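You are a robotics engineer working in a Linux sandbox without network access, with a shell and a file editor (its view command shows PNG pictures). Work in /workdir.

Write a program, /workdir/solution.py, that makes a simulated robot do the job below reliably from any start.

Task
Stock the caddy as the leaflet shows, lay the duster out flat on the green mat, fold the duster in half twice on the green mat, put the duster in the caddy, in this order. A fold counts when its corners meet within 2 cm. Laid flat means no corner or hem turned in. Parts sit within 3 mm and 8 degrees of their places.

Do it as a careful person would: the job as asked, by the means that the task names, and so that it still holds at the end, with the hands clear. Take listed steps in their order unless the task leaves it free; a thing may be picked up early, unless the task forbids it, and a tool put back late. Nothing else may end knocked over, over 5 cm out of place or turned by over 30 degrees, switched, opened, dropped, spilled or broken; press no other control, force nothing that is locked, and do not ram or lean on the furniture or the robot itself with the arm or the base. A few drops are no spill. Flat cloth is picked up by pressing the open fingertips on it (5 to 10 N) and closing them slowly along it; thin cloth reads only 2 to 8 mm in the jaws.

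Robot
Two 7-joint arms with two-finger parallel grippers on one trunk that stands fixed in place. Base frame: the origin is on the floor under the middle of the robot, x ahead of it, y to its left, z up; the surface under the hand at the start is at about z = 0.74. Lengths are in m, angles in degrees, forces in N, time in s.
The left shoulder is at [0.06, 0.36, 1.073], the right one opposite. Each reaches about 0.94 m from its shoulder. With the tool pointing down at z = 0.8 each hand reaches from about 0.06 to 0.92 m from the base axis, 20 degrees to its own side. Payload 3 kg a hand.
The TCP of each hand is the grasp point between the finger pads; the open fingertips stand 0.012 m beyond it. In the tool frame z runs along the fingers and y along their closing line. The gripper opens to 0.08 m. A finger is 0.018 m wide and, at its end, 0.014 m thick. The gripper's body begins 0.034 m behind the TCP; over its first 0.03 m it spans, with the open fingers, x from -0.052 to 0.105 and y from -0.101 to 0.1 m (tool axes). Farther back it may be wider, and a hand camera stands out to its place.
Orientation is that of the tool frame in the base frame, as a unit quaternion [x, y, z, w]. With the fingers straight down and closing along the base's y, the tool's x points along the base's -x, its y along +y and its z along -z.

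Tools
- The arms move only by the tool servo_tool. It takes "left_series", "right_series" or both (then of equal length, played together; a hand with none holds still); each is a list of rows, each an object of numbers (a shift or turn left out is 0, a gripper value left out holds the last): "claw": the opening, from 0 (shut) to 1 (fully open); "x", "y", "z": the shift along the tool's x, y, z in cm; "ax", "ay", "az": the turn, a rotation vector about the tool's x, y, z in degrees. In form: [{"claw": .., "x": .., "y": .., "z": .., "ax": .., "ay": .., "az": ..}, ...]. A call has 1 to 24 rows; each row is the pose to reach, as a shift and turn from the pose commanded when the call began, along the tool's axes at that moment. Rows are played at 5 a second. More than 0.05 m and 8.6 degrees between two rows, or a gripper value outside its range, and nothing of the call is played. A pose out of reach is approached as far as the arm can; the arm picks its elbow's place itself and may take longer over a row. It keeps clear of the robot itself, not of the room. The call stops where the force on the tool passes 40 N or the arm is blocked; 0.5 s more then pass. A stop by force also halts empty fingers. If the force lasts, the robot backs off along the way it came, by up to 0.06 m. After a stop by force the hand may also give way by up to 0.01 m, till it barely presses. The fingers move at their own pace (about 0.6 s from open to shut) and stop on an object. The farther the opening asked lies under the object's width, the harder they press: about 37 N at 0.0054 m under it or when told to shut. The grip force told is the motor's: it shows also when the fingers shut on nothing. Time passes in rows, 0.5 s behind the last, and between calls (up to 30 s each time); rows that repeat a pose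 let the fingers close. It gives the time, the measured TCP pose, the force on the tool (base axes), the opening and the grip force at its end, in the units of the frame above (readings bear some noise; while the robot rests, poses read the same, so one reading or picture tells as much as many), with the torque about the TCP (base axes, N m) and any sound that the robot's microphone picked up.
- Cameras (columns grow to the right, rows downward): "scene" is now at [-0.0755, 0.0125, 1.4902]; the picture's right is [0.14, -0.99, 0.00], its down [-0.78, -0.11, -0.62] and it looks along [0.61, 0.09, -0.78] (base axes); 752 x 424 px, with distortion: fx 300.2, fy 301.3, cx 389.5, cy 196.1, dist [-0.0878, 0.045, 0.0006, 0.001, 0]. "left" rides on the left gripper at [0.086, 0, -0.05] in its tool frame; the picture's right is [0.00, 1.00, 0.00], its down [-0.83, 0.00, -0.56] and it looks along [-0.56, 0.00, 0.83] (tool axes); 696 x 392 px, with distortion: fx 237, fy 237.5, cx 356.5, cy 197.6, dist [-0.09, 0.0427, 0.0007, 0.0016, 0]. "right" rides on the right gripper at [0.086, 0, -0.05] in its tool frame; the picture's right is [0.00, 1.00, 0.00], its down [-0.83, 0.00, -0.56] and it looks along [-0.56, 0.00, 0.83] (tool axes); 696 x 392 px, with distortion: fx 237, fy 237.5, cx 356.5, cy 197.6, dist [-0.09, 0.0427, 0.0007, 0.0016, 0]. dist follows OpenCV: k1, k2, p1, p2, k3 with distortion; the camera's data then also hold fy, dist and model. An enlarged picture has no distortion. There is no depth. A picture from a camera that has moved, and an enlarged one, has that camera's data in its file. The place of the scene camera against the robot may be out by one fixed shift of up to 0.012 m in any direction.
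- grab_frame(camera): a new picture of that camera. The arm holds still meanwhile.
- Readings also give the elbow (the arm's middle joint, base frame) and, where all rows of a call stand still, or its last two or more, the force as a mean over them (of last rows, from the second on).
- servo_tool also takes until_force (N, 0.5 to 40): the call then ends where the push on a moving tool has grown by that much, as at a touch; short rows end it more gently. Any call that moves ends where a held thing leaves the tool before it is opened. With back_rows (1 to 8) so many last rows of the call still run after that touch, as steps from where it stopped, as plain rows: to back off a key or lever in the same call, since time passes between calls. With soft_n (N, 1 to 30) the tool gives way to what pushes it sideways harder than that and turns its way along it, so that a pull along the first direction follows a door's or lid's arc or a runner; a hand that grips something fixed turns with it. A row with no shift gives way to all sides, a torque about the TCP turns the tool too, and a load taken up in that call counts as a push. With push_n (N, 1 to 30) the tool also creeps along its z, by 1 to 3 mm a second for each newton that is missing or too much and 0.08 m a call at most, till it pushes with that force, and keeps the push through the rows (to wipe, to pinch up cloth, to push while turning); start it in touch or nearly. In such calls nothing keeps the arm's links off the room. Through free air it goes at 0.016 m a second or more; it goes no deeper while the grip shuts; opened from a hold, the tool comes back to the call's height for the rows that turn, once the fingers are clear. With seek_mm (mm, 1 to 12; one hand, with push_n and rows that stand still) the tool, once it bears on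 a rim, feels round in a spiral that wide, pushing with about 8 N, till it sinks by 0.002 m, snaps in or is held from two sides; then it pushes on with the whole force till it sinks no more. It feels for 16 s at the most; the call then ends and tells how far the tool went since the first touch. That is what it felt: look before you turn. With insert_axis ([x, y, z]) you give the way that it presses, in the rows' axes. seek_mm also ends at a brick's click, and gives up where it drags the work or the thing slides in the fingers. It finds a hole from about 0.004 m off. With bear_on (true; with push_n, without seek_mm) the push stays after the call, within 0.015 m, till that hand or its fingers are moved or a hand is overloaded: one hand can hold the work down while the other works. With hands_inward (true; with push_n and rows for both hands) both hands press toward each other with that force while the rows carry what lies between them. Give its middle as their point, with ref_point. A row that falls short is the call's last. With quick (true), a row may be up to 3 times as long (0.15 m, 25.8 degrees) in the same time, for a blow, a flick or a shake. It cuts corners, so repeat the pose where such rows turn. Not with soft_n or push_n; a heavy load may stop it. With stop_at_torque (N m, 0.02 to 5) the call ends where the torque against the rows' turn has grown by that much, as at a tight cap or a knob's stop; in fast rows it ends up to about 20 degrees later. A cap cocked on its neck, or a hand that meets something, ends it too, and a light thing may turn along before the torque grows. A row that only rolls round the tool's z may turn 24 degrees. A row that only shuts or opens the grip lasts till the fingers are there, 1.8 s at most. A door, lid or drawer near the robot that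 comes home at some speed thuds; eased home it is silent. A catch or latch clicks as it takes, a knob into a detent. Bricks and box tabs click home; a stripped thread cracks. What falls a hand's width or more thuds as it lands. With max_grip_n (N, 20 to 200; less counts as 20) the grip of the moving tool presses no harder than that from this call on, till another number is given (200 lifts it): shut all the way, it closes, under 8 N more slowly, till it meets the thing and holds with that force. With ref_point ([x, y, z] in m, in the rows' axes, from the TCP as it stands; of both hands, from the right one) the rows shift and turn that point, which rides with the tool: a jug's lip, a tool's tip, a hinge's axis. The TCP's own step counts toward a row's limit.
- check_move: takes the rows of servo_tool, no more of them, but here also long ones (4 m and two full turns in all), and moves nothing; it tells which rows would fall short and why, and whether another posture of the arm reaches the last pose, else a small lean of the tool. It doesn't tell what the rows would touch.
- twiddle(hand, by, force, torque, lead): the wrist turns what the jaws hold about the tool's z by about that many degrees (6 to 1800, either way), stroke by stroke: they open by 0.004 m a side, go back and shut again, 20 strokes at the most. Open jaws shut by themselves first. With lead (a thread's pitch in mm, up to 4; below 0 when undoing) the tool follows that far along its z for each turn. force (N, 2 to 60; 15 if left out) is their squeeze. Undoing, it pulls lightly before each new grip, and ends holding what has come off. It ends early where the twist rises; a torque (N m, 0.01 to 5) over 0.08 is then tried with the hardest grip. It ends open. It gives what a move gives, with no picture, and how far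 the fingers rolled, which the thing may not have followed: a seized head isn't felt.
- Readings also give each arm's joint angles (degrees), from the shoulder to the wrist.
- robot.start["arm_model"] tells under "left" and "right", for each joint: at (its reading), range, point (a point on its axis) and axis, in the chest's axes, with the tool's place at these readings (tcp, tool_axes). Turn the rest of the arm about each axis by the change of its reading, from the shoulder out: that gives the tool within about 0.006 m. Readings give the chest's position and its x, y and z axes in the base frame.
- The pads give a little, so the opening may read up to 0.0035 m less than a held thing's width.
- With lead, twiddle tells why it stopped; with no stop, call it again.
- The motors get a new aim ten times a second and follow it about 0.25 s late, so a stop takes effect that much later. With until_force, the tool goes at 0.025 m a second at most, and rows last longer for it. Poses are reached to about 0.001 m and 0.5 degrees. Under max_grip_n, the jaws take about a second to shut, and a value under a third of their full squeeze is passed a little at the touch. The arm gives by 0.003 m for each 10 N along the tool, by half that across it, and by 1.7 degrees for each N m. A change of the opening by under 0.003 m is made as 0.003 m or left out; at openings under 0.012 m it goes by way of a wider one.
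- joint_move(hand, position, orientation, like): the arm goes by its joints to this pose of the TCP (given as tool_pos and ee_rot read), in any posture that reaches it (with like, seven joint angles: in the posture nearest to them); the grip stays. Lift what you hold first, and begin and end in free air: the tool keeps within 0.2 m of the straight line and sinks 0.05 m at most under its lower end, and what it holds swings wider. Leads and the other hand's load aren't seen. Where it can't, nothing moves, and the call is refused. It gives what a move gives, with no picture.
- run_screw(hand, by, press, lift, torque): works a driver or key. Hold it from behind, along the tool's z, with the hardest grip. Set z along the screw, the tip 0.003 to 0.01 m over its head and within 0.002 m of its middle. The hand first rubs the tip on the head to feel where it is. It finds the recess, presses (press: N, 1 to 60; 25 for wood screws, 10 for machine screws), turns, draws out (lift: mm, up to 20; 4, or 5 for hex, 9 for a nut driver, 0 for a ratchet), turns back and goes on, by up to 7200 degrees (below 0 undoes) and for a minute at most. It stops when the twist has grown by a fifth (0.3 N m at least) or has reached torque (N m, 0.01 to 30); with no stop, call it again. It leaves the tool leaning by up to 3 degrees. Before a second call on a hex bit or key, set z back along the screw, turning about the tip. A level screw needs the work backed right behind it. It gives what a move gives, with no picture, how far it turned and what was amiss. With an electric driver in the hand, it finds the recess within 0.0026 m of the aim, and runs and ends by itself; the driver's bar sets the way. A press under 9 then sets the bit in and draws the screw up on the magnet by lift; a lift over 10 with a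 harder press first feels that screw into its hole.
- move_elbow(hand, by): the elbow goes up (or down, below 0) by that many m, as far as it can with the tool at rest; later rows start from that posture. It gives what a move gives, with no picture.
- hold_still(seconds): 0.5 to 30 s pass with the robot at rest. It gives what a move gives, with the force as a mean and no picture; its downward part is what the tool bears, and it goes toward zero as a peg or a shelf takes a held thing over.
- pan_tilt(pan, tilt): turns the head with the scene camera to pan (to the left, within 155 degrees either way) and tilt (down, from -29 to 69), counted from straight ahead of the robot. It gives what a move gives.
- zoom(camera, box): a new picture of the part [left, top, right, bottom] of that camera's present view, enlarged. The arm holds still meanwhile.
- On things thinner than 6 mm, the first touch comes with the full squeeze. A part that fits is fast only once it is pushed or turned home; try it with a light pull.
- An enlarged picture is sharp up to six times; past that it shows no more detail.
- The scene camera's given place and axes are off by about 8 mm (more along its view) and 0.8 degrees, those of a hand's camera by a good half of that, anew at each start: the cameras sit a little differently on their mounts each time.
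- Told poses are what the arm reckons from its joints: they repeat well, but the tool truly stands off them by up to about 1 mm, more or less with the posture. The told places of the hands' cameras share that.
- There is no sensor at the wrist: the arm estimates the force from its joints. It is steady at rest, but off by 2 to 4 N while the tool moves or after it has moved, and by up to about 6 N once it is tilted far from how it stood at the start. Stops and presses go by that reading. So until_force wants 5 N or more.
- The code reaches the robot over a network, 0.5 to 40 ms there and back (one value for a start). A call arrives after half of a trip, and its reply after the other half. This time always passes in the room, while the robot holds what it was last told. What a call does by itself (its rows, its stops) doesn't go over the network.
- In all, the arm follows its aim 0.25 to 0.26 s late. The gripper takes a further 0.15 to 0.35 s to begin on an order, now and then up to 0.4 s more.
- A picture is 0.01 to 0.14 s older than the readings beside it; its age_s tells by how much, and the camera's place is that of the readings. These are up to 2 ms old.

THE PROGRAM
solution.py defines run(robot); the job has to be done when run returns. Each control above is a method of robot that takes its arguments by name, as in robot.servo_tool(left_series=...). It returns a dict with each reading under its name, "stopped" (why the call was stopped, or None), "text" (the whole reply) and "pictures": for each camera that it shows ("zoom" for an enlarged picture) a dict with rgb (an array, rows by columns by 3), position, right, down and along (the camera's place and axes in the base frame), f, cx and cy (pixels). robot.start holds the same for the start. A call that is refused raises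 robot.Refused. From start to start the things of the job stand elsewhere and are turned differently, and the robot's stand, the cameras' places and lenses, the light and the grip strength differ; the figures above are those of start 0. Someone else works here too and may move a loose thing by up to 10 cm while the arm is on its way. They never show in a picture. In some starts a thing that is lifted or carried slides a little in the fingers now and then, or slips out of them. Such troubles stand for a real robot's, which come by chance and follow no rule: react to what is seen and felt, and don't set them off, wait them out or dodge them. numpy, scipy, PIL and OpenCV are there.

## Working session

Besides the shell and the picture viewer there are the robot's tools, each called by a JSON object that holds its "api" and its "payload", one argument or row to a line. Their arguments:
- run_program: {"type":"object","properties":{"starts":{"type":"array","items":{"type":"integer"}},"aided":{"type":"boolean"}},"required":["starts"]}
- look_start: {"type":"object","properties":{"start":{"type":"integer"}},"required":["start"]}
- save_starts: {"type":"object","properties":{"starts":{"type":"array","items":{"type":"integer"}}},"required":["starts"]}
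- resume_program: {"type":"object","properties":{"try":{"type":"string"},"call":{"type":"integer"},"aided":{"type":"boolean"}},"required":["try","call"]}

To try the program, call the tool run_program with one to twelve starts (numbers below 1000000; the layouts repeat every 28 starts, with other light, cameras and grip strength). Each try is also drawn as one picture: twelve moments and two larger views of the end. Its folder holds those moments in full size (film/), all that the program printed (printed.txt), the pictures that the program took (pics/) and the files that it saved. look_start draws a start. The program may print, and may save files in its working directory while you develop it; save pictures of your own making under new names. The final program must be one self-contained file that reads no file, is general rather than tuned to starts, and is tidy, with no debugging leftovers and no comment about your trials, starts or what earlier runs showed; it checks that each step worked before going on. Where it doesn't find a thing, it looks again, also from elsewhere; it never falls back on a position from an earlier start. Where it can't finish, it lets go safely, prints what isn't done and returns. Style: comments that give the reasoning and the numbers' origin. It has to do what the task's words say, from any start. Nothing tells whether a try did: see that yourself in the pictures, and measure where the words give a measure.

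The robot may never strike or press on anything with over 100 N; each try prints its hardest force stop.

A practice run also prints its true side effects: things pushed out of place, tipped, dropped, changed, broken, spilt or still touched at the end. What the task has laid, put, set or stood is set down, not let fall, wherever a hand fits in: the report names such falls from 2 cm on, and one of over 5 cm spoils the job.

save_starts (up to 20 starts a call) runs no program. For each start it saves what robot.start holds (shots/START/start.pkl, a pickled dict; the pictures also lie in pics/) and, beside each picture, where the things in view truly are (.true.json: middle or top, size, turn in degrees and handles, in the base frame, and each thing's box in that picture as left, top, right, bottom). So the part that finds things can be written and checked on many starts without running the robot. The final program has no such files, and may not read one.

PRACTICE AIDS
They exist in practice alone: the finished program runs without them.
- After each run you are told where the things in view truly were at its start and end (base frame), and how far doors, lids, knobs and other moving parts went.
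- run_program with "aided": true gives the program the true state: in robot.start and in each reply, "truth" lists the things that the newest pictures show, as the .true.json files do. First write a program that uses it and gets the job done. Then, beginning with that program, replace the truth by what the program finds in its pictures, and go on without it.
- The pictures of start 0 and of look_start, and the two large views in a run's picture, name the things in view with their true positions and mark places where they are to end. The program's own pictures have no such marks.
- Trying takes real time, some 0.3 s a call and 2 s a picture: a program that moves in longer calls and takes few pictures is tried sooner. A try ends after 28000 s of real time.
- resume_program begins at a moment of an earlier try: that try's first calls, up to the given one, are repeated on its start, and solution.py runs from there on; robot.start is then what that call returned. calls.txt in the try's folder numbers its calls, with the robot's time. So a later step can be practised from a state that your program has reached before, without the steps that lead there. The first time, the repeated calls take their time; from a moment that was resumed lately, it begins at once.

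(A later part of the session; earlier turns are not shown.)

{"api": "run_program", "payload": {
  "starts": [85,86,88,89,91,92,96,97,99,73,74,79],
  "aided": true
}}

```text
start 85: the program ran to its end; ended at 1616 s after 715 calls; force stops 0; side effects: none; picture: runs/086_start85/film.png
truly, at the start (base frame, m): graphite tube middle [0.34, 0.468, 0.767], turned 81.0 degrees; brass slide middle [0.287, 0.4, 0.77], turned -102.0 degrees; fret oil bottle middle [0.529, 0.477, 0.777], turned -50.0 degrees; string wax stick middle [0.43, 0.481, 0.774], turned 30.0 degrees; guitar polish bottle middle [0.617, 0.39, 0.785], turned 44.0 degrees; soundhole humidifier middle [0.582, 0.494, 0.777], turned -107.0 degrees; duster middle [0.75, -0.026, 0.756], its own corners [[0.706, 0.028, 0.741], [0.672, -0.032, 0.746], [0.851, -0.085, 0.741], [0.789, 0.06, 0.743]], 31% lying open; green mat top [0.437, 0.017, 0.742], turned 90.0 degrees; caddy top [0.422, 0.323, 0.746], turned 90.0 degrees; caddy middle [0.447, 0.323, 0.755], turned -90.0 degrees; thumb nut middle [0.585, -0.36, 0.886], turned -90.0 degrees; burnt valve middle [0.585, -0.322, 0.829], turned -90.0 degrees; retainer bar middle [0.585, -0.36, 0.874], turned -90.0 degrees; pickup cover middle [0.417, 0.668, 0.751], turned -90.0 degrees; pole piece middle [0.547, 0.644, 0.76], turned -90.0 degrees; pole piece middle [0.547, 0.677, 0.76], turned -90.0 degrees
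truly, at the end (base frame, m): graphite tube middle [0.547, 0.232, 0.773], turned 142.0 degrees; brass slide middle [0.547, 0.264, 0.776], turned -70.0 degrees; fret oil bottle middle [0.547, 0.364, 0.783], turned 56.0 degrees; string wax stick middle [0.546, 0.33, 0.78], turned 15.0 degrees; guitar polish bottle middle [0.547, 0.405, 0.791], turned 58.0 degrees; soundhole humidifier middle [0.547, 0.299, 0.783], turned 91.0 degrees; duster middle [0.395, -0.007, 0.746], its own corners [[0.539, -0.089, 0.753], [0.349, -0.138, 0.743], [0.26, 0.08, 0.741], [0.466, 0.14, 0.752]], 80% lying open; green mat top [0.437, 0.017, 0.742], turned 90.0 degrees; caddy top [0.422, 0.323, 0.746], turned 90.0 degrees; small pickup ring middle [0.487, -0.85, 0.757], turned 0.0 degrees; maple spacer middle [0.579, 0.818, 0.758], turned -90.0 degrees; base plate middle [0.589, 0.936, 0.762], turned -90.0 degrees; parts board middle [0.567, -0.85, 0.749], turned -90.0 degrees; pole piece middle [0.547, 0.743, 0.76], turned -90.0 degrees; pickup parts board middle [0.567, 0.818, 0.747], turned -90.0 degrees; pickup cover middle [0.417, 0.668, 0.751], turned -90.0 degrees
Not done: the duster isn't folded and put away, because time cap.

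start 86: the program ran to its end; ended at 1860 s after 787 calls; force stops 4, the hardest at 40 N; side effects: none; picture: runs/086_start86/film.png
truly, at the start (base frame, m): graphite tube middle [0.292, 0.54, 0.767], turned -44.0 degrees; brass slide middle [0.341, 0.575, 0.77], turned 46.0 degrees; fret oil bottle middle [0.555, 0.571, 0.777], turned -100.0 degrees; string wax stick middle [0.615, 0.421, 0.774], turned 86.0 degrees; guitar polish bottle middle [0.491, 0.6, 0.785], turned -91.0 degrees; soundhole humidifier middle [0.655, 0.536, 0.777], turned -101.0 degrees; duster middle [0.748, 0.074, 0.76], its own corners [[0.673, 0.127, 0.741], [0.677, 0.07, 0.744], [0.845, 0.007, 0.741], [0.813, 0.14, 0.743]], 29% lying open; green mat top [0.437, 0.117, 0.742], turned 90.0 degrees; caddy top [0.422, 0.423, 0.746], turned 90.0 degrees; burnt valve middle [0.585, -0.222, 0.829], turned -90.0 degrees; caddy middle [0.447, 0.423, 0.755], turned -90.0 degrees; thumb nut middle [0.585, -0.26, 0.886], turned -90.0 degrees; retainer bar middle [0.585, -0.26, 0.874], turned -90.0 degrees; burnt valve middle [0.585, -0.298, 0.829], turned -90.0 degrees; leaflet middle [0.789, 0.393, 0.873], turned -92.0 degrees; amplifier chassis middle [0.62, -0.26, 0.815], turned -90.0 degrees
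truly, at the end (base frame, m): graphite tube middle [0.547, 0.332, 0.773], turned 1.0 degrees; brass slide middle [0.547, 0.364, 0.776], turned 60.0 degrees; fret oil bottle middle [0.547, 0.463, 0.783], turned 80.0 degrees; string wax stick middle [0.547, 0.43, 0.78], turned 176.0 degrees; guitar polish bottle middle [0.546, 0.504, 0.791], turned -106.0 degrees; soundhole humidifier middle [0.547, 0.399, 0.783], turned 0.0 degrees; duster middle [0.462, 0.112, 0.744], its own corners [[0.334, 0.237, 0.743], [0.585, 0.236, 0.754], [0.592, -0.012, 0.754], [0.352, -0.005, 0.743]], 98% lying open; green mat top [0.437, 0.117, 0.742], turned 90.0 degrees; caddy top [0.422, 0.423, 0.746], turned 90.0 degrees; pickup cover middle [0.417, 0.768, 0.751], turned -90.0 degrees; small pickup ring middle [0.487, -0.75, 0.757], turned 0.0 degrees; pole piece middle [0.547, 0.81, 0.76], turned -90.0 degrees; maple spacer middle [0.579, 0.918, 0.758], turned -90.0 degrees; pole piece middle [0.547, 0.777, 0.76], turned -90.0 degrees; pickup parts board middle [0.567, 0.918, 0.747], turned -90.0 degrees; pole piece middle [0.547, 0.744, 0.76], turned -90.0 degrees
Not done: the duster isn't folded and put away, because time cap.

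start 88: the program ran to its end; ended at 1644 s after 737 calls; force stops 0; side effects: none; picture: runs/086_start88/film.png
truly, at the start (base frame, m): graphite tube middle [0.631, 0.032, 0.767], turned -47.0 degrees; brass slide middle [0.606, -0.001, 0.77], turned -146.0 degrees; fret oil bottle middle [0.832, -0.066, 0.777], turned 44.0 degrees; string wax stick middle [0.717, 0.066, 0.774], turned -88.0 degrees; guitar polish bottle middle [0.793, 0.003, 0.785], turned 98.0 degrees; soundhole humidifier middle [0.817, -0.27, 0.777], turned 14.0 degrees; duster middle [0.606, -0.615, 0.755], its own corners [[0.597, -0.523, 0.741], [0.53, -0.555, 0.751], [0.644, -0.711, 0.741], [0.686, -0.566, 0.743]], 35% lying open; green mat top [0.462, -0.368, 0.742], turned 45.0 degrees; caddy top [0.668, -0.141, 0.746], turned 45.0 degrees; burnt valve middle [0.327, -0.712, 0.829], turned -135.0 degrees; thumb nut middle [0.301, -0.739, 0.886], turned -135.0 degrees; retainer bar middle [0.3, -0.739, 0.874], turned -135.0 degrees; burnt valve middle [0.274, -0.766, 0.829], turned -135.0 degrees; amplifier chassis middle [0.325, -0.764, 0.815], turned -135.0 degrees
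truly, at the end (base frame, m): graphite tube middle [0.693, -0.294, 0.773], turned -47.0 degrees; brass slide middle [0.715, -0.271, 0.776], turned -160.0 degrees; fret oil bottle middle [0.786, -0.2, 0.783], turned 119.0 degrees; string wax stick middle [0.762, -0.223, 0.78], turned -118.0 degrees; guitar polish bottle middle [0.815, -0.171, 0.791], turned 83.0 degrees; soundhole humidifier middle [0.74, -0.246, 0.783], turned -45.0 degrees; duster middle [0.555, -0.398, 0.749], its own corners [[0.56, -0.487, 0.759], [0.571, -0.294, 0.742], [0.482, -0.369, 0.747], [0.623, -0.533, 0.745]], 39% lying open; green mat top [0.462, -0.368, 0.742], turned 45.0 degrees; caddy top [0.668, -0.141, 0.746], turned 45.0 degrees; leaflet middle [0.37, -0.993, 0.882], turned -135.0 degrees; retainer bar middle [0.3, -0.739, 0.874], turned -135.0 degrees; burnt valve middle [0.274, -0.766, 0.829], turned -135.0 degrees; burnt valve middle [0.327, -0.712, 0.829], turned -135.0 degrees; amplifier chassis middle [0.325, -0.764, 0.815], turned -135.0 degrees; valve holder middle [0.143, -0.97, 0.752], turned -135.0 degrees
Not done: the duster isn't folded and put away, because time cap.

start 89: the program ran to its end; ended at 925 s after 455 calls; force stops 0; side effects: none; picture: runs/086_start89/film.png
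truly, at the start (base frame, m): graphite tube middle [0.637, 0.48, 0.767], turned -71.0 degrees; brass slide middle [0.49, 0.474, 0.77], turned -140.0 degrees; fret oil bottle middle [0.626, 0.355, 0.777], turned 111.0 degrees; string wax stick middle [0.275, 0.37, 0.774], turned 50.0 degrees; guitar polish bottle middle [0.411, 0.468, 0.785], turned -171.0 degrees; soundhole humidifier middle [0.637, 0.427, 0.777], turned -179.0 degrees; duster middle [0.684, -0.017, 0.754], its own corners [[0.626, 0.032, 0.741], [0.588, -0.039, 0.751], [0.789, -0.014, 0.741], [0.694, 0.076, 0.743]], 34% lying open; green mat top [0.437, 0.017, 0.742], turned 90.0 degrees; caddy top [0.422, 0.323, 0.746], turned 90.0 degrees; caddy middle [0.447, 0.323, 0.755], turned -90.0 degrees; thumb nut middle [0.585, -0.36, 0.886], turned -90.0 degrees; burnt valve middle [0.585, -0.322, 0.829], turned -90.0 degrees; retainer bar middle [0.585, -0.36, 0.874], turned -90.0 degrees; leaflet middle [0.793, 0.302, 0.873], turned -90.0 degrees; amplifier chassis middle [0.62, -0.36, 0.815], turned -90.0 degrees; burnt valve middle [0.585, -0.398, 0.829], turned -90.0 degrees
truly, at the end (base frame, m): graphite tube middle [0.548, 0.231, 0.773], turned 9.0 degrees; brass slide middle [0.549, 0.263, 0.776], turned -141.0 degrees; fret oil bottle middle [0.548, 0.364, 0.783], turned 175.0 degrees; string wax stick middle [0.549, 0.329, 0.78], turned 126.0 degrees; guitar polish bottle middle [0.549, 0.404, 0.791], turned 173.0 degrees; soundhole humidifier middle [0.549, 0.298, 0.783], turned -89.0 degrees; duster middle [0.405, 0.331, 0.75], its own corners [[0.349, 0.278, 0.747], [0.348, 0.277, 0.747], [0.34, 0.268, 0.747], [0.341, 0.269, 0.758]], 26% lying open; green mat top [0.437, 0.017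, 0.742], turned 90.0 degrees; caddy top [0.424, 0.322, 0.746], turned 90.0 degrees; small pickup ring middle [0.487, -0.85, 0.757], turned 0.0 degrees; bar magnet middle [0.524, 0.936, 0.758], turned -90.0 degrees; parts board middle [0.567, -0.85, 0.749], turned -90.0 degrees; maple spacer middle [0.579, 0.818, 0.758], turned -90.0 degrees; base plate middle [0.589, 0.936, 0.762], turned -90.0 degrees; pickup parts board middle [0.567, 0.818, 0.747], turned -90.0 degrees; pickup cover middle [0.417, 0.668, 0.751], turned -90.0 degrees

start 91: the program ran to its end; ended at 1770 s after 805 calls; force stops 0; side effects: none; picture: runs/086_start91/film.png
truly, at the start (base frame, m): graphite tube middle [0.416, 0.451, 0.767], turned 87.0 degrees; brass slide middle [0.343, 0.46, 0.77], turned 114.0 degrees; fret oil bottle middle [0.488, 0.495, 0.777], turned -86.0 degrees; string wax stick middle [0.54, 0.474, 0.774], turned 119.0 degrees; guitar polish bottle middle [0.399, 0.494, 0.785], turned -89.0 degrees; soundhole humidifier middle [0.616, 0.476, 0.777], turned -87.0 degrees; duster middle [0.778, -0.019, 0.756], its own corners [[0.716, 0.052, 0.743], [0.693, -0.016, 0.745], [0.875, -0.045, 0.741], [0.8, 0.076, 0.742]], 33% lying open; green mat top [0.487, 0.017, 0.742], turned 90.0 degrees; caddy top [0.472, 0.323, 0.746], turned 90.0 degrees; caddy middle [0.497, 0.323, 0.755], turned -90.0 degrees; burnt valve middle [0.635, -0.322, 0.829], turned -90.0 degrees; thumb nut middle [0.635, -0.36, 0.886], turned -90.0 degrees; retainer bar middle [0.635, -0.36, 0.874], turned -90.0 degrees; pickup cover middle [0.467, 0.668, 0.751], turned -90.0 degrees; leaflet middle [0.833, 0.287, 0.873], turned -89.0 degrees; burnt valve middle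 [0.635, -0.398, 0.829], turned -90.0 degrees
truly, at the end (base frame, m): graphite tube middle [0.594, 0.228, 0.773], turned 58.0 degrees; brass slide middle [0.594, 0.26, 0.776], turned 141.0 degrees; fret oil bottle middle [0.596, 0.359, 0.783], turned -11.0 degrees; string wax stick middle [0.595, 0.327, 0.78], turned -122.0 degrees; guitar polish bottle middle [0.595, 0.401, 0.791], turned -105.0 degrees; soundhole humidifier middle [0.595, 0.295, 0.783], turned 90.0 degrees; duster middle [0.426, 0.039, 0.744], its own corners [[0.567, 0.143, 0.743], [0.526, -0.106, 0.743], [0.294, -0.059, 0.746], [0.325, 0.162, 0.743]], 91% lying open; green mat top [0.487, 0.017, 0.742], turned 90.0 degrees; caddy top [0.47, 0.32, 0.746], turned 90.0 degrees; cream coil middle [0.495, 0.968, 0.746], turned -90.0 degrees; small pickup ring middle [0.537, -0.85, 0.757], turned 0.0 degrees; bar magnet middle [0.574, 0.936, 0.758], turned -90.0 degrees; pickup cover middle [0.467, 0.668, 0.751], turned -90.0 degrees; parts board middle [0.617, -0.85, 0.749], turned -90.0 degrees; maple spacer middle [0.629, 0.818, 0.758], turned -90.0 degrees; base plate middle [0.639, 0.936, 0.762], turned -90.0 degrees
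Not done: the duster isn't folded and put away, because time cap.

start 92: the program ran to its end; ended at 977 s after 469 calls; force stops 1, the hardest at 40 N; side effects: none; picture: runs/086_start92/film.png
truly, at the start (base frame, m): graphite tube middle [0.351, 0.453, 0.767], turned 12.0 degrees; brass slide middle [0.376, 0.491, 0.77], turned -85.0 degrees; fret oil bottle middle [0.456, 0.49, 0.777], turned -96.0 degrees; string wax stick middle [0.606, 0.347, 0.774], turned 132.0 degrees; guitar polish bottle middle [0.315, 0.508, 0.785], turned 4.0 degrees; soundhole humidifier middle [0.547, 0.494, 0.777], turned 149.0 degrees; duster middle [0.753, -0.038, 0.756], its own corners [[0.696, 0.028, 0.741], [0.669, -0.048, 0.744], [0.854, -0.053, 0.741], [0.805, 0.043, 0.748]], 29% lying open; green mat top [0.437, 0.017, 0.742], turned 90.0 degrees; caddy top [0.422, 0.323, 0.746], turned 90.0 degrees; pickup cover middle [0.417, 0.668, 0.751], turned -90.0 degrees; pole piece middle [0.547, 0.644, 0.76], turned -90.0 degrees; caddy middle [0.447, 0.323, 0.755], turned -90.0 degrees; pole piece middle [0.547, 0.677, 0.76], turned -90.0 degrees; pole piece middle [0.597, 0.644, 0.76], turned -90.0 degrees; pole piece middle [0.547, 0.71, 0.76], turned -90.0 degrees; pole piece middle [0.597, 0.677, 0.76], turned -90.0 degrees
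truly, at the end (base frame, m): graphite tube middle [0.547, 0.233, 0.773], turned 74.0 degrees; brass slide middle [0.547, 0.264, 0.776], turned -85.0 degrees; fret oil bottle middle [0.547, 0.363, 0.783], turned 23.0 degrees; string wax stick middle [0.547, 0.33, 0.78], turned -138.0 degrees; guitar polish bottle middle [0.547, 0.406, 0.791], turned 7.0 degrees; soundhole humidifier middle [0.547, 0.299, 0.783], turned 180.0 degrees; duster middle [0.409, 0.34, 0.752], its own corners [[0.464, 0.291, 0.749], [0.47, 0.284, 0.747], [0.462, 0.274, 0.748], [0.461, 0.277, 0.752]], 24% lying open; green mat top [0.437, 0.017, 0.742], turned 90.0 degrees; caddy top [0.422, 0.323, 0.746], turned 90.0 degrees; small pickup ring middle [0.487, -0.85, 0.757], turned 0.0 degrees; bar magnet middle [0.524, 0.936, 0.758], turned -90.0 degrees; maple spacer middle [0.579, 0.818, 0.758], turned -90.0 degrees; parts board middle [0.567, -0.85, 0.749], turned -90.0 degrees; base plate middle [0.589, 0.936, 0.762], turned -90.0 degrees; pickup parts board middle [0.567, 0.818, 0.747], turned -90.0 degrees; pickup cover middle [0.417, 0.668, 0.751], turned -90.0 degrees

start 96: the program ran to its end; ended at 1662 s after 775 calls; force stops 2, the hardest at 40 N; side effects: none; picture: runs/086_start96/film.png
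truly, at the start (base frame, m): graphite tube middle [0.382, 0.463, 0.767], turned -84.0 degrees; brass slide middle [0.292, 0.418, 0.77], turned -107.0 degrees; fret oil bottle middle [0.605, 0.47, 0.777], turned -103.0 degrees; guitar polish bottle middle [0.624, 0.351, 0.785], turned 0.0 degrees; soundhole humidifier middle [0.518, 0.475, 0.777], turned -34.0 degrees; duster middle [0.724, -0.028, 0.756], its own corners [[0.668, 0.054, 0.741], [0.635, -0.015, 0.758], [0.813, -0.081, 0.741], [0.763, 0.043, 0.741]], 28% lying open; green mat top [0.437, 0.017, 0.742], turned 90.0 degrees; caddy top [0.422, 0.323, 0.746], turned 90.0 degrees; pole piece middle [0.547, 0.644, 0.76], turned -90.0 degrees; pickup cover middle [0.417, 0.668, 0.751], turned -90.0 degrees; pole piece middle [0.547, 0.677, 0.76], turned -90.0 degrees; pole piece middle [0.597, 0.644, 0.76], turned -90.0 degrees; caddy middle [0.447, 0.323, 0.755], turned -90.0 degrees; pole piece middle [0.597, 0.677, 0.76], turned -90.0 degrees; pole piece middle [0.547, 0.71, 0.76], turned -90.0 degrees; pole piece middle [0.597, 0.71, 0.76], turned -90.0 degrees
truly, at the end (base frame, m): graphite tube middle [0.552, 0.242, 0.773], turned -82.0 degrees; brass slide middle [0.55, 0.273, 0.776], turned -71.0 degrees; fret oil bottle middle [0.548, 0.373, 0.783], turned 109.0 degrees; string wax stick middle [0.548, 0.34, 0.78], turned -7.0 degrees; guitar polish bottle middle [0.546, 0.415, 0.791], turned 1.0 degrees; soundhole humidifier middle [0.549, 0.308, 0.783], turned 2.0 degrees; duster middle [0.405, 0.343, 0.751], its own corners [[0.36, 0.268, 0.76], [0.352, 0.281, 0.749], [0.351, 0.28, 0.759], [0.35, 0.283, 0.751]], 25% lying open; green mat top [0.437, 0.017, 0.742], turned 90.0 degrees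; caddy top [0.424, 0.329, 0.746], turned 91.0 degrees; small pickup ring middle [0.487, -0.85, 0.757], turned 0.0 degrees; bar magnet middle [0.524, 0.936, 0.758], turned -90.0 degrees; parts board middle [0.567, -0.85, 0.749], turned -90.0 degrees; maple spacer middle [0.579, 0.818, 0.758], turned -90.0 degrees; base plate middle [0.589, 0.936, 0.762], turned -90.0 degrees; pole piece middle [0.547, 0.743, 0.76], turned -90.0 degrees; pickup cover middle [0.417, 0.668, 0.751], turned -90.0 degrees
Not done: the duster isn't folded and put away, because time cap.

start 97: the program ran to its end; ended at 1630 s after 755 calls; force stops 2, the hardest at 40 N; side effects: none; picture: runs/086_start97/film.png
truly, at the start (base frame, m): graphite tube middle [0.62, 0.398, 0.767], turned -151.0 degrees; brass slide middle [0.282, 0.498, 0.77], turned -144.0 degrees; fret oil bottle middle [0.491, 0.566, 0.777], turned 38.0 degrees; string wax stick middle [0.618, 0.486, 0.774], turned 5.0 degrees; guitar polish bottle middle [0.328, 0.604, 0.785], turned -71.0 degrees; soundhole humidifier middle [0.392, 0.582, 0.777], turned -158.0 degrees; duster middle [0.726, 0.054, 0.756], its own corners [[0.634, 0.076, 0.741], [0.658, 0.003, 0.742], [0.827, 0.077, 0.741], [0.729, 0.144, 0.749]], 28% lying open; green mat top [0.437, 0.117, 0.742], turned 90.0 degrees; caddy top [0.422, 0.423, 0.746], turned 90.0 degrees; caddy middle [0.447, 0.423, 0.755], turned -90.0 degrees; pickup cover middle [0.417, 0.768, 0.751], turned -90.0 degrees; pole piece middle [0.547, 0.744, 0.76], turned -90.0 degrees; pole piece middle [0.547, 0.777, 0.76], turned -90.0 degrees; pole piece middle [0.597, 0.744, 0.76], turned -90.0 degrees; burnt valve middle [0.585, -0.222,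 0.829], turned -90.0 degrees; pole piece middle [0.597, 0.777, 0.76], turned -90.0 degrees
truly, at the end (base frame, m): graphite tube middle [0.547, 0.332, 0.773], turned -60.0 degrees; brass slide middle [0.548, 0.364, 0.776], turned -129.0 degrees; fret oil bottle middle [0.547, 0.463, 0.783], turned 173.0 degrees; string wax stick middle [0.547, 0.431, 0.78], turned 65.0 degrees; guitar polish bottle middle [0.546, 0.505, 0.791], turned -86.0 degrees; soundhole humidifier middle [0.546, 0.398, 0.783], turned -179.0 degrees; duster middle [0.405, 0.435, 0.75], its own corners [[0.344, 0.377, 0.759], [0.35, 0.369, 0.746], [0.351, 0.367, 0.754], [0.34, 0.384, 0.753]], 26% lying open; green mat top [0.437, 0.117, 0.742], turned 90.0 degrees; caddy top [0.422, 0.423, 0.746], turned 90.0 degrees; pickup cover middle [0.417, 0.768, 0.751], turned -90.0 degrees; small pickup ring middle [0.487, -0.75, 0.757], turned 0.0 degrees; pole piece middle [0.547, 0.777, 0.76], turned -90.0 degrees; pickup parts board middle [0.567, 0.918, 0.747], turned -90.0 degrees; pole piece middle [0.547, 0.744, 0.76], turned -90.0 degrees; pole piece middle [0.597, 0.81, 0.76], turned -90.0 degrees; maple spacer middle [0.613, 0.918, 0.758], turned -90.0 degrees
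Not done: the duster isn't folded and put away, because time cap.

start 99: the program ran to its end; ended at 1810 s after 836 calls; force stops 2, the hardest at 40 N; side effects: none; picture: runs/086_start99/film.png
truly, at the start (base frame, m): graphite tube middle [0.338, 0.555, 0.767], turned -62.0 degrees; brass slide middle [0.554, 0.639, 0.77], turned 101.0 degrees; fret oil bottle middle [0.416, 0.612, 0.777], turned -14.0 degrees; string wax stick middle [0.702, 0.552, 0.774], turned 74.0 degrees; guitar polish bottle middle [0.604, 0.636, 0.785], turned 71.0 degrees; soundhole humidifier middle [0.68, 0.453, 0.777], turned 178.0 degrees; duster middle [0.795, 0.123, 0.756], its own corners [[0.753, 0.192, 0.741], [0.712, 0.139, 0.75], [0.892, 0.085, 0.741], [0.846, 0.201, 0.744]], 30% lying open; green mat top [0.487, 0.167, 0.742], turned 90.0 degrees; caddy top [0.472, 0.473, 0.746], turned 90.0 degrees; caddy middle [0.497, 0.473, 0.755], turned -90.0 degrees; thumb nut middle [0.635, -0.21, 0.886], turned -90.0 degrees; burnt valve middle [0.635, -0.172, 0.829], turned -90.0 degrees; retainer bar middle [0.635, -0.21, 0.874], turned -90.0 degrees; burnt valve middle [0.635, -0.248, 0.829], turned -90.0 degrees; pickup cover middle [0.467, 0.818, 0.751], turned -90.0 degrees
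truly, at the end (base frame, m): graphite tube middle [0.597, 0.382, 0.773], turned -77.0 degrees; brass slide middle [0.597, 0.414, 0.776], turned 117.0 degrees; fret oil bottle middle [0.597, 0.514, 0.783], turned 46.0 degrees; string wax stick middle [0.597, 0.481, 0.78], turned 134.0 degrees; guitar polish bottle middle [0.597, 0.555, 0.791], turned 71.0 degrees; soundhole humidifier middle [0.597, 0.449, 0.783], turned -90.0 degrees; duster middle [0.455, 0.491, 0.751], its own corners [[0.51, 0.43, 0.749], [0.515, 0.429, 0.756], [0.519, 0.43, 0.747], [0.5, 0.45, 0.748]], 25% lying open; green mat top [0.487, 0.167, 0.742], turned 90.0 degrees; caddy top [0.472, 0.473, 0.746], turned 90.0 degrees; pickup cover middle [0.467, 0.818, 0.751], turned -90.0 degrees; pole piece middle [0.597, 0.893, 0.76], turned -90.0 degrees; pole piece middle [0.597, 0.86, 0.76], turned -90.0 degrees; pole piece middle [0.597, 0.827, 0.76], turned -90.0 degrees; pole piece middle [0.597, 0.794, 0.76], turned -90.0 degrees; small pickup ring middle [0.537, -0.7, 0.757], turned 0.0 degrees; pickup parts board middle [0.617, 0.968, 0.747], turned -90.0 degrees

start 73: the program ran to its end; ended at 1749 s after 797 calls; force stops 2, the hardest at 40 N; side effects: none; picture: runs/086_start73/film.png
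truly, at the start (base frame, m): graphite tube middle [0.634, 0.431, 0.767], turned -75.0 degrees; brass slide middle [0.599, 0.496, 0.77], turned -172.0 degrees; fret oil bottle middle [0.379, 0.467, 0.777], turned -175.0 degrees; string wax stick middle [0.635, 0.378, 0.774], turned -55.0 degrees; guitar polish bottle middle [0.46, 0.51, 0.785], turned 27.0 degrees; soundhole humidifier middle [0.632, 0.33, 0.777], turned -86.0 degrees; duster middle [0.727, -0.053, 0.756], its own corners [[0.664, 0.008, 0.741], [0.636, -0.062, 0.752], [0.821, -0.047, 0.741], [0.771, 0.024, 0.744]], 27% lying open; green mat top [0.437, 0.017, 0.742], turned 90.0 degrees; caddy top [0.422, 0.323, 0.746], turned 90.0 degrees; caddy middle [0.447, 0.323, 0.755], turned -90.0 degrees; pickup cover middle [0.417, 0.668, 0.751], turned -90.0 degrees; burnt valve middle [0.585, -0.322, 0.829], turned -90.0 degrees; pole piece middle [0.547, 0.644, 0.76], turned -90.0 degrees; thumb nut middle [0.585, -0.36, 0.886], turned -90.0 degrees; retainer bar middle [0.585, -0.36, 0.874], turned -90.0 degrees; pole piece middle [0.597, 0.644, 0.76], turned -90.0 degrees
truly, at the end (base frame, m): graphite tube middle [0.551, 0.242, 0.773], turned 20.0 degrees; brass slide middle [0.557, 0.273, 0.776], turned 162.0 degrees; fret oil bottle middle [0.573, 0.37, 0.783], turned -14.0 degrees; string wax stick middle [0.567, 0.337, 0.78], turned -4.0 degrees; guitar polish bottle middle [0.579, 0.411, 0.791], turned 2.0 degrees; soundhole humidifier middle [0.562, 0.306, 0.783], turned -10.0 degrees; duster middle [0.403, -0.045, 0.745], its own corners [[0.549, 0.049, 0.751], [0.472, -0.176, 0.741], [0.26, -0.097, 0.741], [0.325, 0.082, 0.756]], 87% lying open; green mat top [0.437, 0.017, 0.742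], turned 90.0 degrees; caddy top [0.443, 0.352, 0.746], turned 80.0 degrees; black coil middle [0.389, 0.968, 0.746], turned -90.0 degrees; small pickup ring middle [0.487, -0.85, 0.757], turned 0.0 degrees; bar magnet middle [0.524, 0.936, 0.758], turned -90.0 degrees; maple spacer middle [0.579, 0.818, 0.758], turned -90.0 degrees; parts board middle [0.567, -0.85, 0.749], turned -90.0 degrees; base plate middle [0.589, 0.936, 0.762], turned -90.0 degrees; pickup parts board middle [0.567, 0.818, 0.747], turned -90.0 degrees
Not done: the duster isn't folded and put away, because time cap.

start 74: the program ran to its end; ended at 1627 s after 729 calls; force stops 3, the hardest at 40 N; side effects: none; picture: runs/086_start74/film.png
truly, at the start (base frame, m): graphite tube middle [0.581, 0.591, 0.767], turned -61.0 degrees; brass slide middle [0.402, 0.614, 0.77], turned 157.0 degrees; fret oil bottle middle [0.334, 0.585, 0.777], turned -121.0 degrees; string wax stick middle [0.473, 0.556, 0.774], turned -105.0 degrees; guitar polish bottle middle [0.651, 0.409, 0.785], turned -37.0 degrees; soundhole humidifier middle [0.634, 0.48, 0.777], turned -180.0 degrees; duster middle [0.709, 0.076, 0.756], its own corners [[0.634, 0.108, 0.741], [0.621, 0.023, 0.755], [0.793, 0.101, 0.741], [0.709, 0.161, 0.743]], 28% lying open; green mat top [0.437, 0.117, 0.742], turned 90.0 degrees; caddy top [0.422, 0.423, 0.746], turned 90.0 degrees; caddy middle [0.447, 0.423, 0.755], turned -90.0 degrees; burnt valve middle [0.585, -0.222, 0.829], turned -90.0 degrees; thumb nut middle [0.585, -0.26, 0.886], turned -90.0 degrees; retainer bar middle [0.585, -0.26, 0.874], turned -90.0 degrees; pickup cover middle [0.417, 0.768, 0.751], turned -90.0 degrees
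truly, at the end (base frame, m): graphite tube middle [0.547, 0.332, 0.773], turned -76.0 degrees; brass slide middle [0.547, 0.365, 0.776], turned 127.0 degrees; fret oil bottle middle [0.547, 0.463, 0.783], turned -76.0 degrees; string wax stick middle [0.547, 0.431, 0.78], turned -120.0 degrees; guitar polish bottle middle [0.546, 0.505, 0.791], turned -22.0 degrees; soundhole humidifier middle [0.547, 0.399, 0.783], turned -90.0 degrees; duster middle [0.458, 0.101, 0.751], its own corners [[0.372, 0.163, 0.747], [0.576, 0.202, 0.767], [0.437, 0.11, 0.743], [0.381, -0.023, 0.758]], 37% lying open; green mat top [0.437, 0.117, 0.742], turned 90.0 degrees; caddy top [0.422, 0.423, 0.746], turned 90.0 degrees; pickup cover middle [0.417, 0.768, 0.751], turned -90.0 degrees; small pickup ring middle [0.487, -0.75, 0.757], turned 0.0 degrees; maple spacer middle [0.579, 0.918, 0.758], turned -90.0 degrees; pickup parts board middle [0.567, 0.918, 0.747], turned -90.0 degrees; maple spacer middle [0.613, 0.918, 0.758], turned -90.0 degrees; parts board middle [0.567, -0.75, 0.749], turned -90.0 degrees; base plate middle [0.589, 1.036, 0.762], turned -90.0 degrees
Not done: the duster isn't folded and put away, because time cap.

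start 79: the program ran to its end; ended at 1686 s after 770 calls; force stops 6, the hardest at 40 N; side effects: none; picture: runs/086_start79/film.png
truly, at the start (base frame, m): graphite tube middle [0.289, 0.598, 0.767], turned -177.0 degrees; brass slide middle [0.329, 0.693, 0.77], turned 158.0 degrees; fret oil bottle middle [0.489, 0.727, 0.777], turned 28.0 degrees; string wax stick middle [0.622, 0.563, 0.774], turned -96.0 degrees; guitar polish bottle middle [0.629, 0.677, 0.785], turned -176.0 degrees; soundhole humidifier middle [0.606, 0.618, 0.777], turned -70.0 degrees; duster middle [0.696, 0.164, 0.755], its own corners [[0.643, 0.24, 0.741], [0.604, 0.177, 0.747], [0.795, 0.106, 0.741], [0.738, 0.237, 0.742]], 29% lying open; green mat top [0.437, 0.217, 0.742], turned 90.0 degrees; caddy top [0.422, 0.523, 0.746], turned 90.0 degrees; thumb nut middle [0.585, -0.16, 0.886], turned -90.0 degrees; retainer bar middle [0.585, -0.16, 0.874], turned -90.0 degrees; burnt valve middle [0.585, -0.122, 0.829], turned -90.0 degrees; caddy middle [0.447, 0.523, 0.755], turned -90.0 degrees; burnt valve middle [0.585, -0.198, 0.829], turned -90.0 degrees; amplifier chassis middle [0.62, -0.16, 0.815], turned -90.0 degrees
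truly, at the end (base frame, m): graphite tube middle [0.548, 0.432, 0.773], turned 169.0 degrees; brass slide middle [0.548, 0.463, 0.776], turned 145.0 degrees; fret oil bottle middle [0.548, 0.563, 0.783], turned 28.0 degrees; string wax stick middle [0.548, 0.53, 0.78], turned -13.0 degrees; guitar polish bottle middle [0.547, 0.604, 0.791], turned -176.0 degrees; soundhole humidifier middle [0.547, 0.498, 0.783], turned 0.0 degrees; duster middle [0.411, 0.531, 0.75], its own corners [[0.479, 0.482, 0.76], [0.467, 0.472, 0.746], [0.469, 0.472, 0.748], [0.476, 0.48, 0.76]], 27% lying open; green mat top [0.437, 0.217, 0.742], turned 90.0 degrees; caddy top [0.423, 0.522, 0.746], turned 90.0 degrees; pickup cover middle [0.417, 0.868, 0.751], turned -90.0 degrees; pole piece middle [0.547, 0.877, 0.76], turned -90.0 degrees; pole piece middle [0.547, 0.844, 0.76], turned -90.0 degrees; pole piece middle [0.597, 0.877, 0.76], turned -90.0 degrees; pole piece middle [0.597, 0.844, 0.76], turned -90.0 degrees; pickup parts board middle [0.567, 1.018, 0.747], turned -90.0 degrees; small pickup ring middle [0.487, -0.65, 0.757], turned 0.0 degrees
Not done: the duster isn't folded and put away, because time cap.
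```

```bash
cd /workdir; python3 dev/seq.py 086 2>&1 | head -150
```

```text
086_start73 28 K 49 T 60 S 101 sm 101 ir 104 103 FLAT 298
086_start74 28 K 45 Tx 46 T 58 S 102 ir 103 FLAT 332
086_start79 30 K 49 T 53 pe 42 S 48 T 47 pe 48 S* 80 H 82 H 103 sm 104 sm 103 104 ir 105 105 105 FLAT 675
086_start85 32 K 45 Tx 44 T* 46 pe 45 S 89 sm 91 sm 89 H 93 sm 97 sm 98 H 98 sm 100 sm 101 ir 102 FLAT 918
086_start86 30 K 48 T 43 pe 43 S 91 sm 91 H 95 sm 98 sm 98 H 98 sm 94 S 85 sm 74 S 97 sm 98 sm 98 H 97 sm 99 sm 100 H 100 sm 101 sm 101 101 ir 103 103 -- 1600
086_start88 35 K 41 T 56 S* 100 sm 100 102 H 102 sm 103 sm 103 ir 105 105 FLAT 498
086_start89 34 K 58 T 53 pe 46 S 94 sm 100 sm 100 H 103 ir 103 FLAT 451
086_start91 34 K 56 T 46 pe 46 S 76 H 102 sm 102 103 H 102 sm 103 ir 104 FLAT 450
086_start92 30 K 51 T 40 K 57 T 52 pe 44 Sx 44 S 75 H 102 sm 103 ir 104 FLAT 508
086_start96 29 K 44 T* 49 pe 51 Sx 52 S* 40 Tx 40 S* 27 K 35 T 40 pe 32 T* 34 K 40 T 40 pe 36 S 95 sm 99 sm 100 101 H 101 sm 102 ir 104 104 H 100 sm 100 ir 102 FLAT 1202
086_start97 28 K 40 T 34 K 58 T* 63 S 101 sm 102 102 H 101 sm 102 sm 102 103 ir 103 FLAT 551
086_start99 30 Kx 32 K 41 T 54 Sx 53 pe 45 S* 99 sm 99 sm 98 H 103 103 ir 105 104 FLAT 523
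```

```bash
cd /workdir; for d in runs/086_start*; do echo == $d; grep -E "RESULT|FOLD" $d/log.txt | cut -c1-200; done | head -200
```

```text
== runs/086_start73
FOLD1 325 [ 0.9775 -0.211 ]
RESULT halved True [126. 256. 128. 260.]
FOLD2 339 [0.2069 0.9784]
RESULT fold2 gap 22 (15) (0,0,z3) (2,8,z6) (-4,6,z19) (-4,14,z20) area 0.268 [134, 127, 127, 130] [7, 2, 1, 1]
RESULT   pat gap 16 (13) (0,0,z3) (-1,5,z6) (-6,5,z13) (-7,11,z12) area 0.267 [135, 126, 126, 129] [7, 2, 1, 1]
RESULT corner gap est 13.1 true 16.6 t 701
RESULT stow gap 23 (22) (0,0,z7) (-8,17,z7) (-19,11,z14) (-15,7,z15) area 0.254 [141, 121, 128, 117] [7, 13, 0, 1]
RESULT corner gap est 20.6 true 23.9 t 770
RESULT put away False t 770 moves 3
FOLD1 605 [-0.9828  0.1849]
RESULT halved True [128. 253. 128. 260.]
FOLD2 619 [-0.1893 -0.9819]
RESULT fold2 gap 42 (42) (0,0,z3) (-2,2,z3) (-11,19,z28) (-1,42,z7) area 0.241 [127, 115, 132, 117] [0, 0, 9, 2]
RESULT   pat gap 22 (22) (0,0,z3) (-3,1,z3) (-3,-20,z6) (0,-15,z18) area 0.277 [130, 133, 129, 135] [0, 2, 1, 3]
== runs/086_start74
FOLD1 340 [ 0.9929 -0.1188]
RESULT NOT NEAT (0.25, 0.003) area 0.531 [130. 258. 123. 275.]
RESULT halved False [130. 258. 123. 275.]
FOLD1 461 [-0.998   0.0639]
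RESULT NOT NEAT (0.25, 0.003) area 0.567 [138. 259. 136. 265.]
RESULT halved False [138. 259. 136. 265.]
FOLD1 568 [ 0.9958 -0.092 ]
RESULT halved True [117. 255. 127. 262.]
FOLD2 587 [0.0793 0.9969]
RESULT fold2 gap 40 (38) (0,0,z3) (5,-4,z9) (2,12,z12) (0,33,z24) area 0.265 [121, 129, 131, 137] [7, 7, 3, 2]
RESULT   pat gap 32 (30) (0,0,z3) (5,-4,z8) (2,13,z10) (-3,24,z19) area 0.267 [122, 129, 132, 138] [8, 6, 3, 2]
RESULT corner gap est 31.1 true 32.5 t 1318
== runs/086_start79
FOLD1 461 [0.9999 0.0147]
RESULT halved True [127. 256. 129. 259.]
FOLD2 479 [-0.0274  0.9996]
RESULT fold2 gap 22 (22) (0,0,z5) (-14,-9,z3) (-18,-13,z3) (-13,-7,z12) area 0.271 [134, 131, 130, 126] [3, 10, 1, 2]
RESULT   pat gap 30 (30) (0,0,z4) (-14,-10,z3) (-24,-17,z3) (-18,-23,z4) area 0.276 [137, 134, 129, 126] [3, 11, 0, 1]
FOLD1 716 [-0.9949 -0.1009]
RESULT halved True [128. 256. 128. 257.]
FOLD2 730 [-0.092   0.9958]
RESULT fold2 gap 27 (17) (0,0,z3) (-1,0,z5) (-3,16,z24) (-3,14,z25) area 0.271 [136, 130, 129, 127] [2, 9, 4, 1]
RESULT   pat gap 16 (11) (0,0,z3) (-1,0,z4) (-7,8,z15) (-6,3,z14) area 0.271 [137, 127, 130, 128] [3, 5, 3, 1]
RESULT corner gap est 16.5 true 16.6 t 1617
RESULT stow gap 20 (15) (0,0,z6) (-1,0,z8) (-8,8,z20) (-11,10,z20) area 0.281 [141, 131, 129, 129] [5, 6, 3, 1]
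RESULT corner gap est 21.6 true 21.0 t 1674
RESULT put away False t 1674 moves 15
== runs/086_start85
FOLD1 554 [ 0.9706 -0.2406]
RESULT NOT NEAT (0.25, 0.003) area 0.558 [129. 259. 139. 261.]
RESULT halved False [129. 259. 139. 261.]
== runs/086_start86
== runs/086_start88
FOLD1 405 [0.1264 0.992 ]
RESULT halved True [261. 128. 256. 130.]
FOLD2 420 [ 0.9916 -0.1295]
RESULT fold2 gap 20 (20) (0,0,z4) (-2,1,z8) (1,-17,z12) (0,-10,z13) area 0.274 [134, 129, 134, 127] [2, 2, 1, 5]
RESULT   pat gap 19 (19) (0,0,z3) (-2,0,z6) (0,-18,z9) (0,-12,z10) area 0.275 [134, 130, 133, 128] [1, 2, 1, 4]
RESULT corner gap est 10.8 true 19.9 t 955
RESULT stow gap 108 (101) (0,0,z52) (11,-3,z50) (40,-93,z14) (42,-70,z12) area 0.338 [157, 141, 136, 193] [21, 29, 21, 24]
RESULT NOT NEAT (0.125, 0.005) area 0.338 [157. 141. 136. 193.]
RESULT put away False t 1029 moves 4
FOLD1 618 [0.1494 0.9888]
RESULT halved True [258. 130. 259. 127.]
FOLD2 633 [-0.989   0.1481]
RESULT fold2 gap 19 (12) (0,0,z3) (0,2,z11) (2,11,z16) (1,11,z19) area 0.268 [127, 133, 130, 129] [2, 5, 2, 1]
RESULT   pat gap 13 (7) (0,0,z3) (0,2,z9) (-3,6,z14) (0,5,z14) area 0.269 [127, 133, 130, 129] [2, 4, 2, 1]
RESULT corner gap est 13.4 true 13.4 t 1450
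RESULT stow gap 23 (23) (0,0,z7) (2,0,z13) (-17,11,z14) (-17,13,z15) area 0.270 [131, 142, 132, 117] [3, 10, 11, 4]
RESULT corner gap est 24.2 true 23.6 t 1488
RESULT put away False t 1488 moves 9
== runs/086_start89
FOLD1 393 [ 0.9776 -0.2104]
RESULT halved True [127. 259. 129. 256.]
FOLD2 407 [0.216  0.9764]
RESULT fold2 gap 39 (19) (0,0,z3) (-1,-3,z3) (-7,-7,z3) (0,10,z37) area 0.271 [139, 135, 127, 123] [4, 14, 1, 2]
RESULT   pat gap 17 (15) (0,0,z3) (-2,-3,z3) (-8,-7,z3) (-11,-10,z11) area 0.276 [140, 135, 127, 126] [1, 14, 1, 1]
RESULT corner gap est 11.6 true 17.2 t 854
RESULT stow gap 16 (13) (0,0,z7) (-1,0,z7) (-9,-9,z7) (-8,-8,z18) area 0.279 [138, 133, 130, 127] [1, 10, 1, 1]
RESULT corner gap est 13.6 true 16.3 t 914
RESULT put away True t 914 moves 4
== runs/086_start91
FOLD1 381 [-0.9853  0.1709]
RESULT halved True [127. 257. 128. 258.]
FOLD2 399 [-0.1904 -0.9817]
RESULT fold2 gap 30 (16) (0,0,z4) (0,0,z11) (0,9,z8) (2,16,z29) area 0.271 [129, 131, 133, 129] [1, 2, 6, 0]
RESULT   pat gap 18 (11) (0,0,z4) (-1,0,z10) (0,9,z7) (-2,10,z19) area 0.271 [129, 131, 133, 129] [1, 2, 5, 1]
RESULT corner gap est 19.8 true 18.6 t 872
FOLD1 618 [-0.9648  0.2631]
RESULT halved True [129. 260. 123. 255.]
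FOLD2 636 [-0.2666 -0.9638]
RESULT fold2 gap 31 (15) (0,0,z5) (0,-3,z10) (1,-3,z10) (7,10,z34) area 0.267 [130, 130, 130, 128] [1, 3, 4, 0]
RESULT   pat gap 19 (8) (0,0,z4) (-2,-3,z7) (0,-4,z8) (0,4,z23) area 0.269 [129, 130, 132, 128] [1, 2, 4, 0]
RESULT corner gap est 23.6 true 19.5 t 1426
== runs/086_start92
FOLD1 400 [-0.9863  0.1649]
RESULT halved True [127. 258. 129. 256.]
FOLD2 419 [0.1809 0.9835]
RESULT fold2 gap 12 (11) (0,0,z6) (-1,0,z7) (-6,-2,z3) (-2,7,z9) area 0.270 [132, 127, 129, 132] [9, 4, 2, 0]
RESULT   pat gap 15 (15) (0,0,z4) (-2,0,z4) (-8,-3,z3) (-3,10,z7) area 0.267 [133, 124, 128, 134] [9, 2, 2, 1]
RESULT corner gap est 15.6 true 15.8 t 901
RESULT stow gap 17 (17) (0,0,z12) (-3,14,z9) (-9,7,z7) (0,-2,z8) area 0.253 [137, 123, 122, 123] [8, 12, 1, 3]
RESULT corner gap est 13.3 true 17.1 t 966
RESULT put away True t 966 moves 7
== runs/086_start96
FOLD1 712 [0.993  0.1182]
RESULT halved True [127. 254. 126. 264.]
FOLD2 729 [-0.1229  0.9924]
RESULT fold2 gap 20 (18) (0,0,z8) (4,-3,z17) (-2,13,z9) (1,11,z23) area 0.271 [132, 126, 127, 136] [8, 1, 1, 1]
RESULT   pat gap 21 (19) (0,0,z5) (4,-4,z16) (-4,12,z8) (-2,7,z9) area 0.273 [133, 127, 128, 136] [7, 1, 1, 1]
RESULT corner gap est 10.3 true 21.0 t 1592
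RESULT stow gap 20 (18) (0,0,z9) (7,-13,z20) (-1,2,z11) (-1,0,z19) area 0.269 [135, 118, 127, 141] [10, 2, 3, 3]
RESULT corner gap est 21.4 true 20.1 t 1651
RESULT put away False t 1651 moves 14
== runs/086_start97
FOLD1 408 [ 0.9885 -0.1514]
RESULT halved True [125. 256. 128. 258.]
FOLD2 426 [0.1387 0.9903]
RESULT fold2 gap 190 (190) (0,0,z3) (-1,2,z15) (20,8,z8) (-37,186,z3) area 0.367 [143, 161, 144, 206] [6, 25, 1, 6]
RESULT   pat gap 185 (185) (0,0,z3) (0,2,z14) (23,7,z9) (-37,181,z3) area 0.363 [141, 159, 147, 205] [8, 25, 1, 10]
RESULT NOT NEAT (0.125, 0.003) area 0.363 [141. 159. 147. 205.]
FOLD1 689 [ 0.989  -0.1476]
RESULT halved True [124. 257. 130. 259.]
FOLD2 709 [0.1419 0.9899]
RESULT fold2 gap 26 (19) (0,0,z2) (1,-12,z20) (-7,2,z21) (-2,5,z28) area 0.275 [136, 126, 129, 135] [11, 1, 0, 2]
RESULT   pat gap 23 (22) (0,0,z2) (-10,-19,z9) (-20,-5,z10) (-17,-4,z14) area 0.277 [138, 126, 129, 135] [9, 1, 0, 1]
RESULT corner gap est 17.0 true 23.3 t 1556
RESULT stow gap 20 (20) (0,0,z6) (1,-1,z14) (-10,14,z13) (-6,7,z19) area 0.275 [141, 127, 126, 132] [10, 2, 1, 2]
RESULT corner gap est 19.9 true 20.3 t 1618
RESULT put away False t 1618 moves 12
== runs/086_start99
FOLD1 408 [-0.9943  0.1064]
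RESULT halved True [129. 257. 126. 256.]
FOLD2 422 [-0.109 -0.994]
RESULT fold2 gap 31 (24) (0,0,z4) (-1,-5,z5) (-2,-1,z5) (-4,18,z25) area 0.269 [129, 129, 132, 130] [2, 2, 5, 3]
RESULT   pat gap 17 (12) (0,0,z4) (-2,-7,z3) (-3,-5,z3) (1,4,z16) area 0.273 [129, 131, 133, 130] [1, 3, 6, 6]
RESULT corner gap est 18.1 true 17.7 t 881
FOLD1 775 [-0.9968 -0.0802]
RESULT halved True [127. 262. 128. 255.]
FOLD2 789 [-0.0701  0.9975]
RESULT fold2 gap 25 (15) (0,0,z5) (5,13,z4) (-2,8,z7) (0,15,z26) area 0.269 [133, 130, 128, 128] [1, 6, 2, 1]
RESULT   pat gap 16 (16) (0,0,z4) (7,14,z3) (-6,6,z4) (-3,9,z12) area 0.269 [134, 129, 128, 128] [2, 6, 2, 1]
RESULT corner gap est 17.8 true 16.7 t 1734
RESULT stow gap 27 (27) (0,0,z9) (9,19,z8) (-8,0,z7) (-4,0,z16) area 0.263 [136, 118, 128, 127] [7, 2, 1, 0]
RESULT corner gap est 14.7 true 27.6 t 1798
RESULT put away True t 1798 moves 13
```

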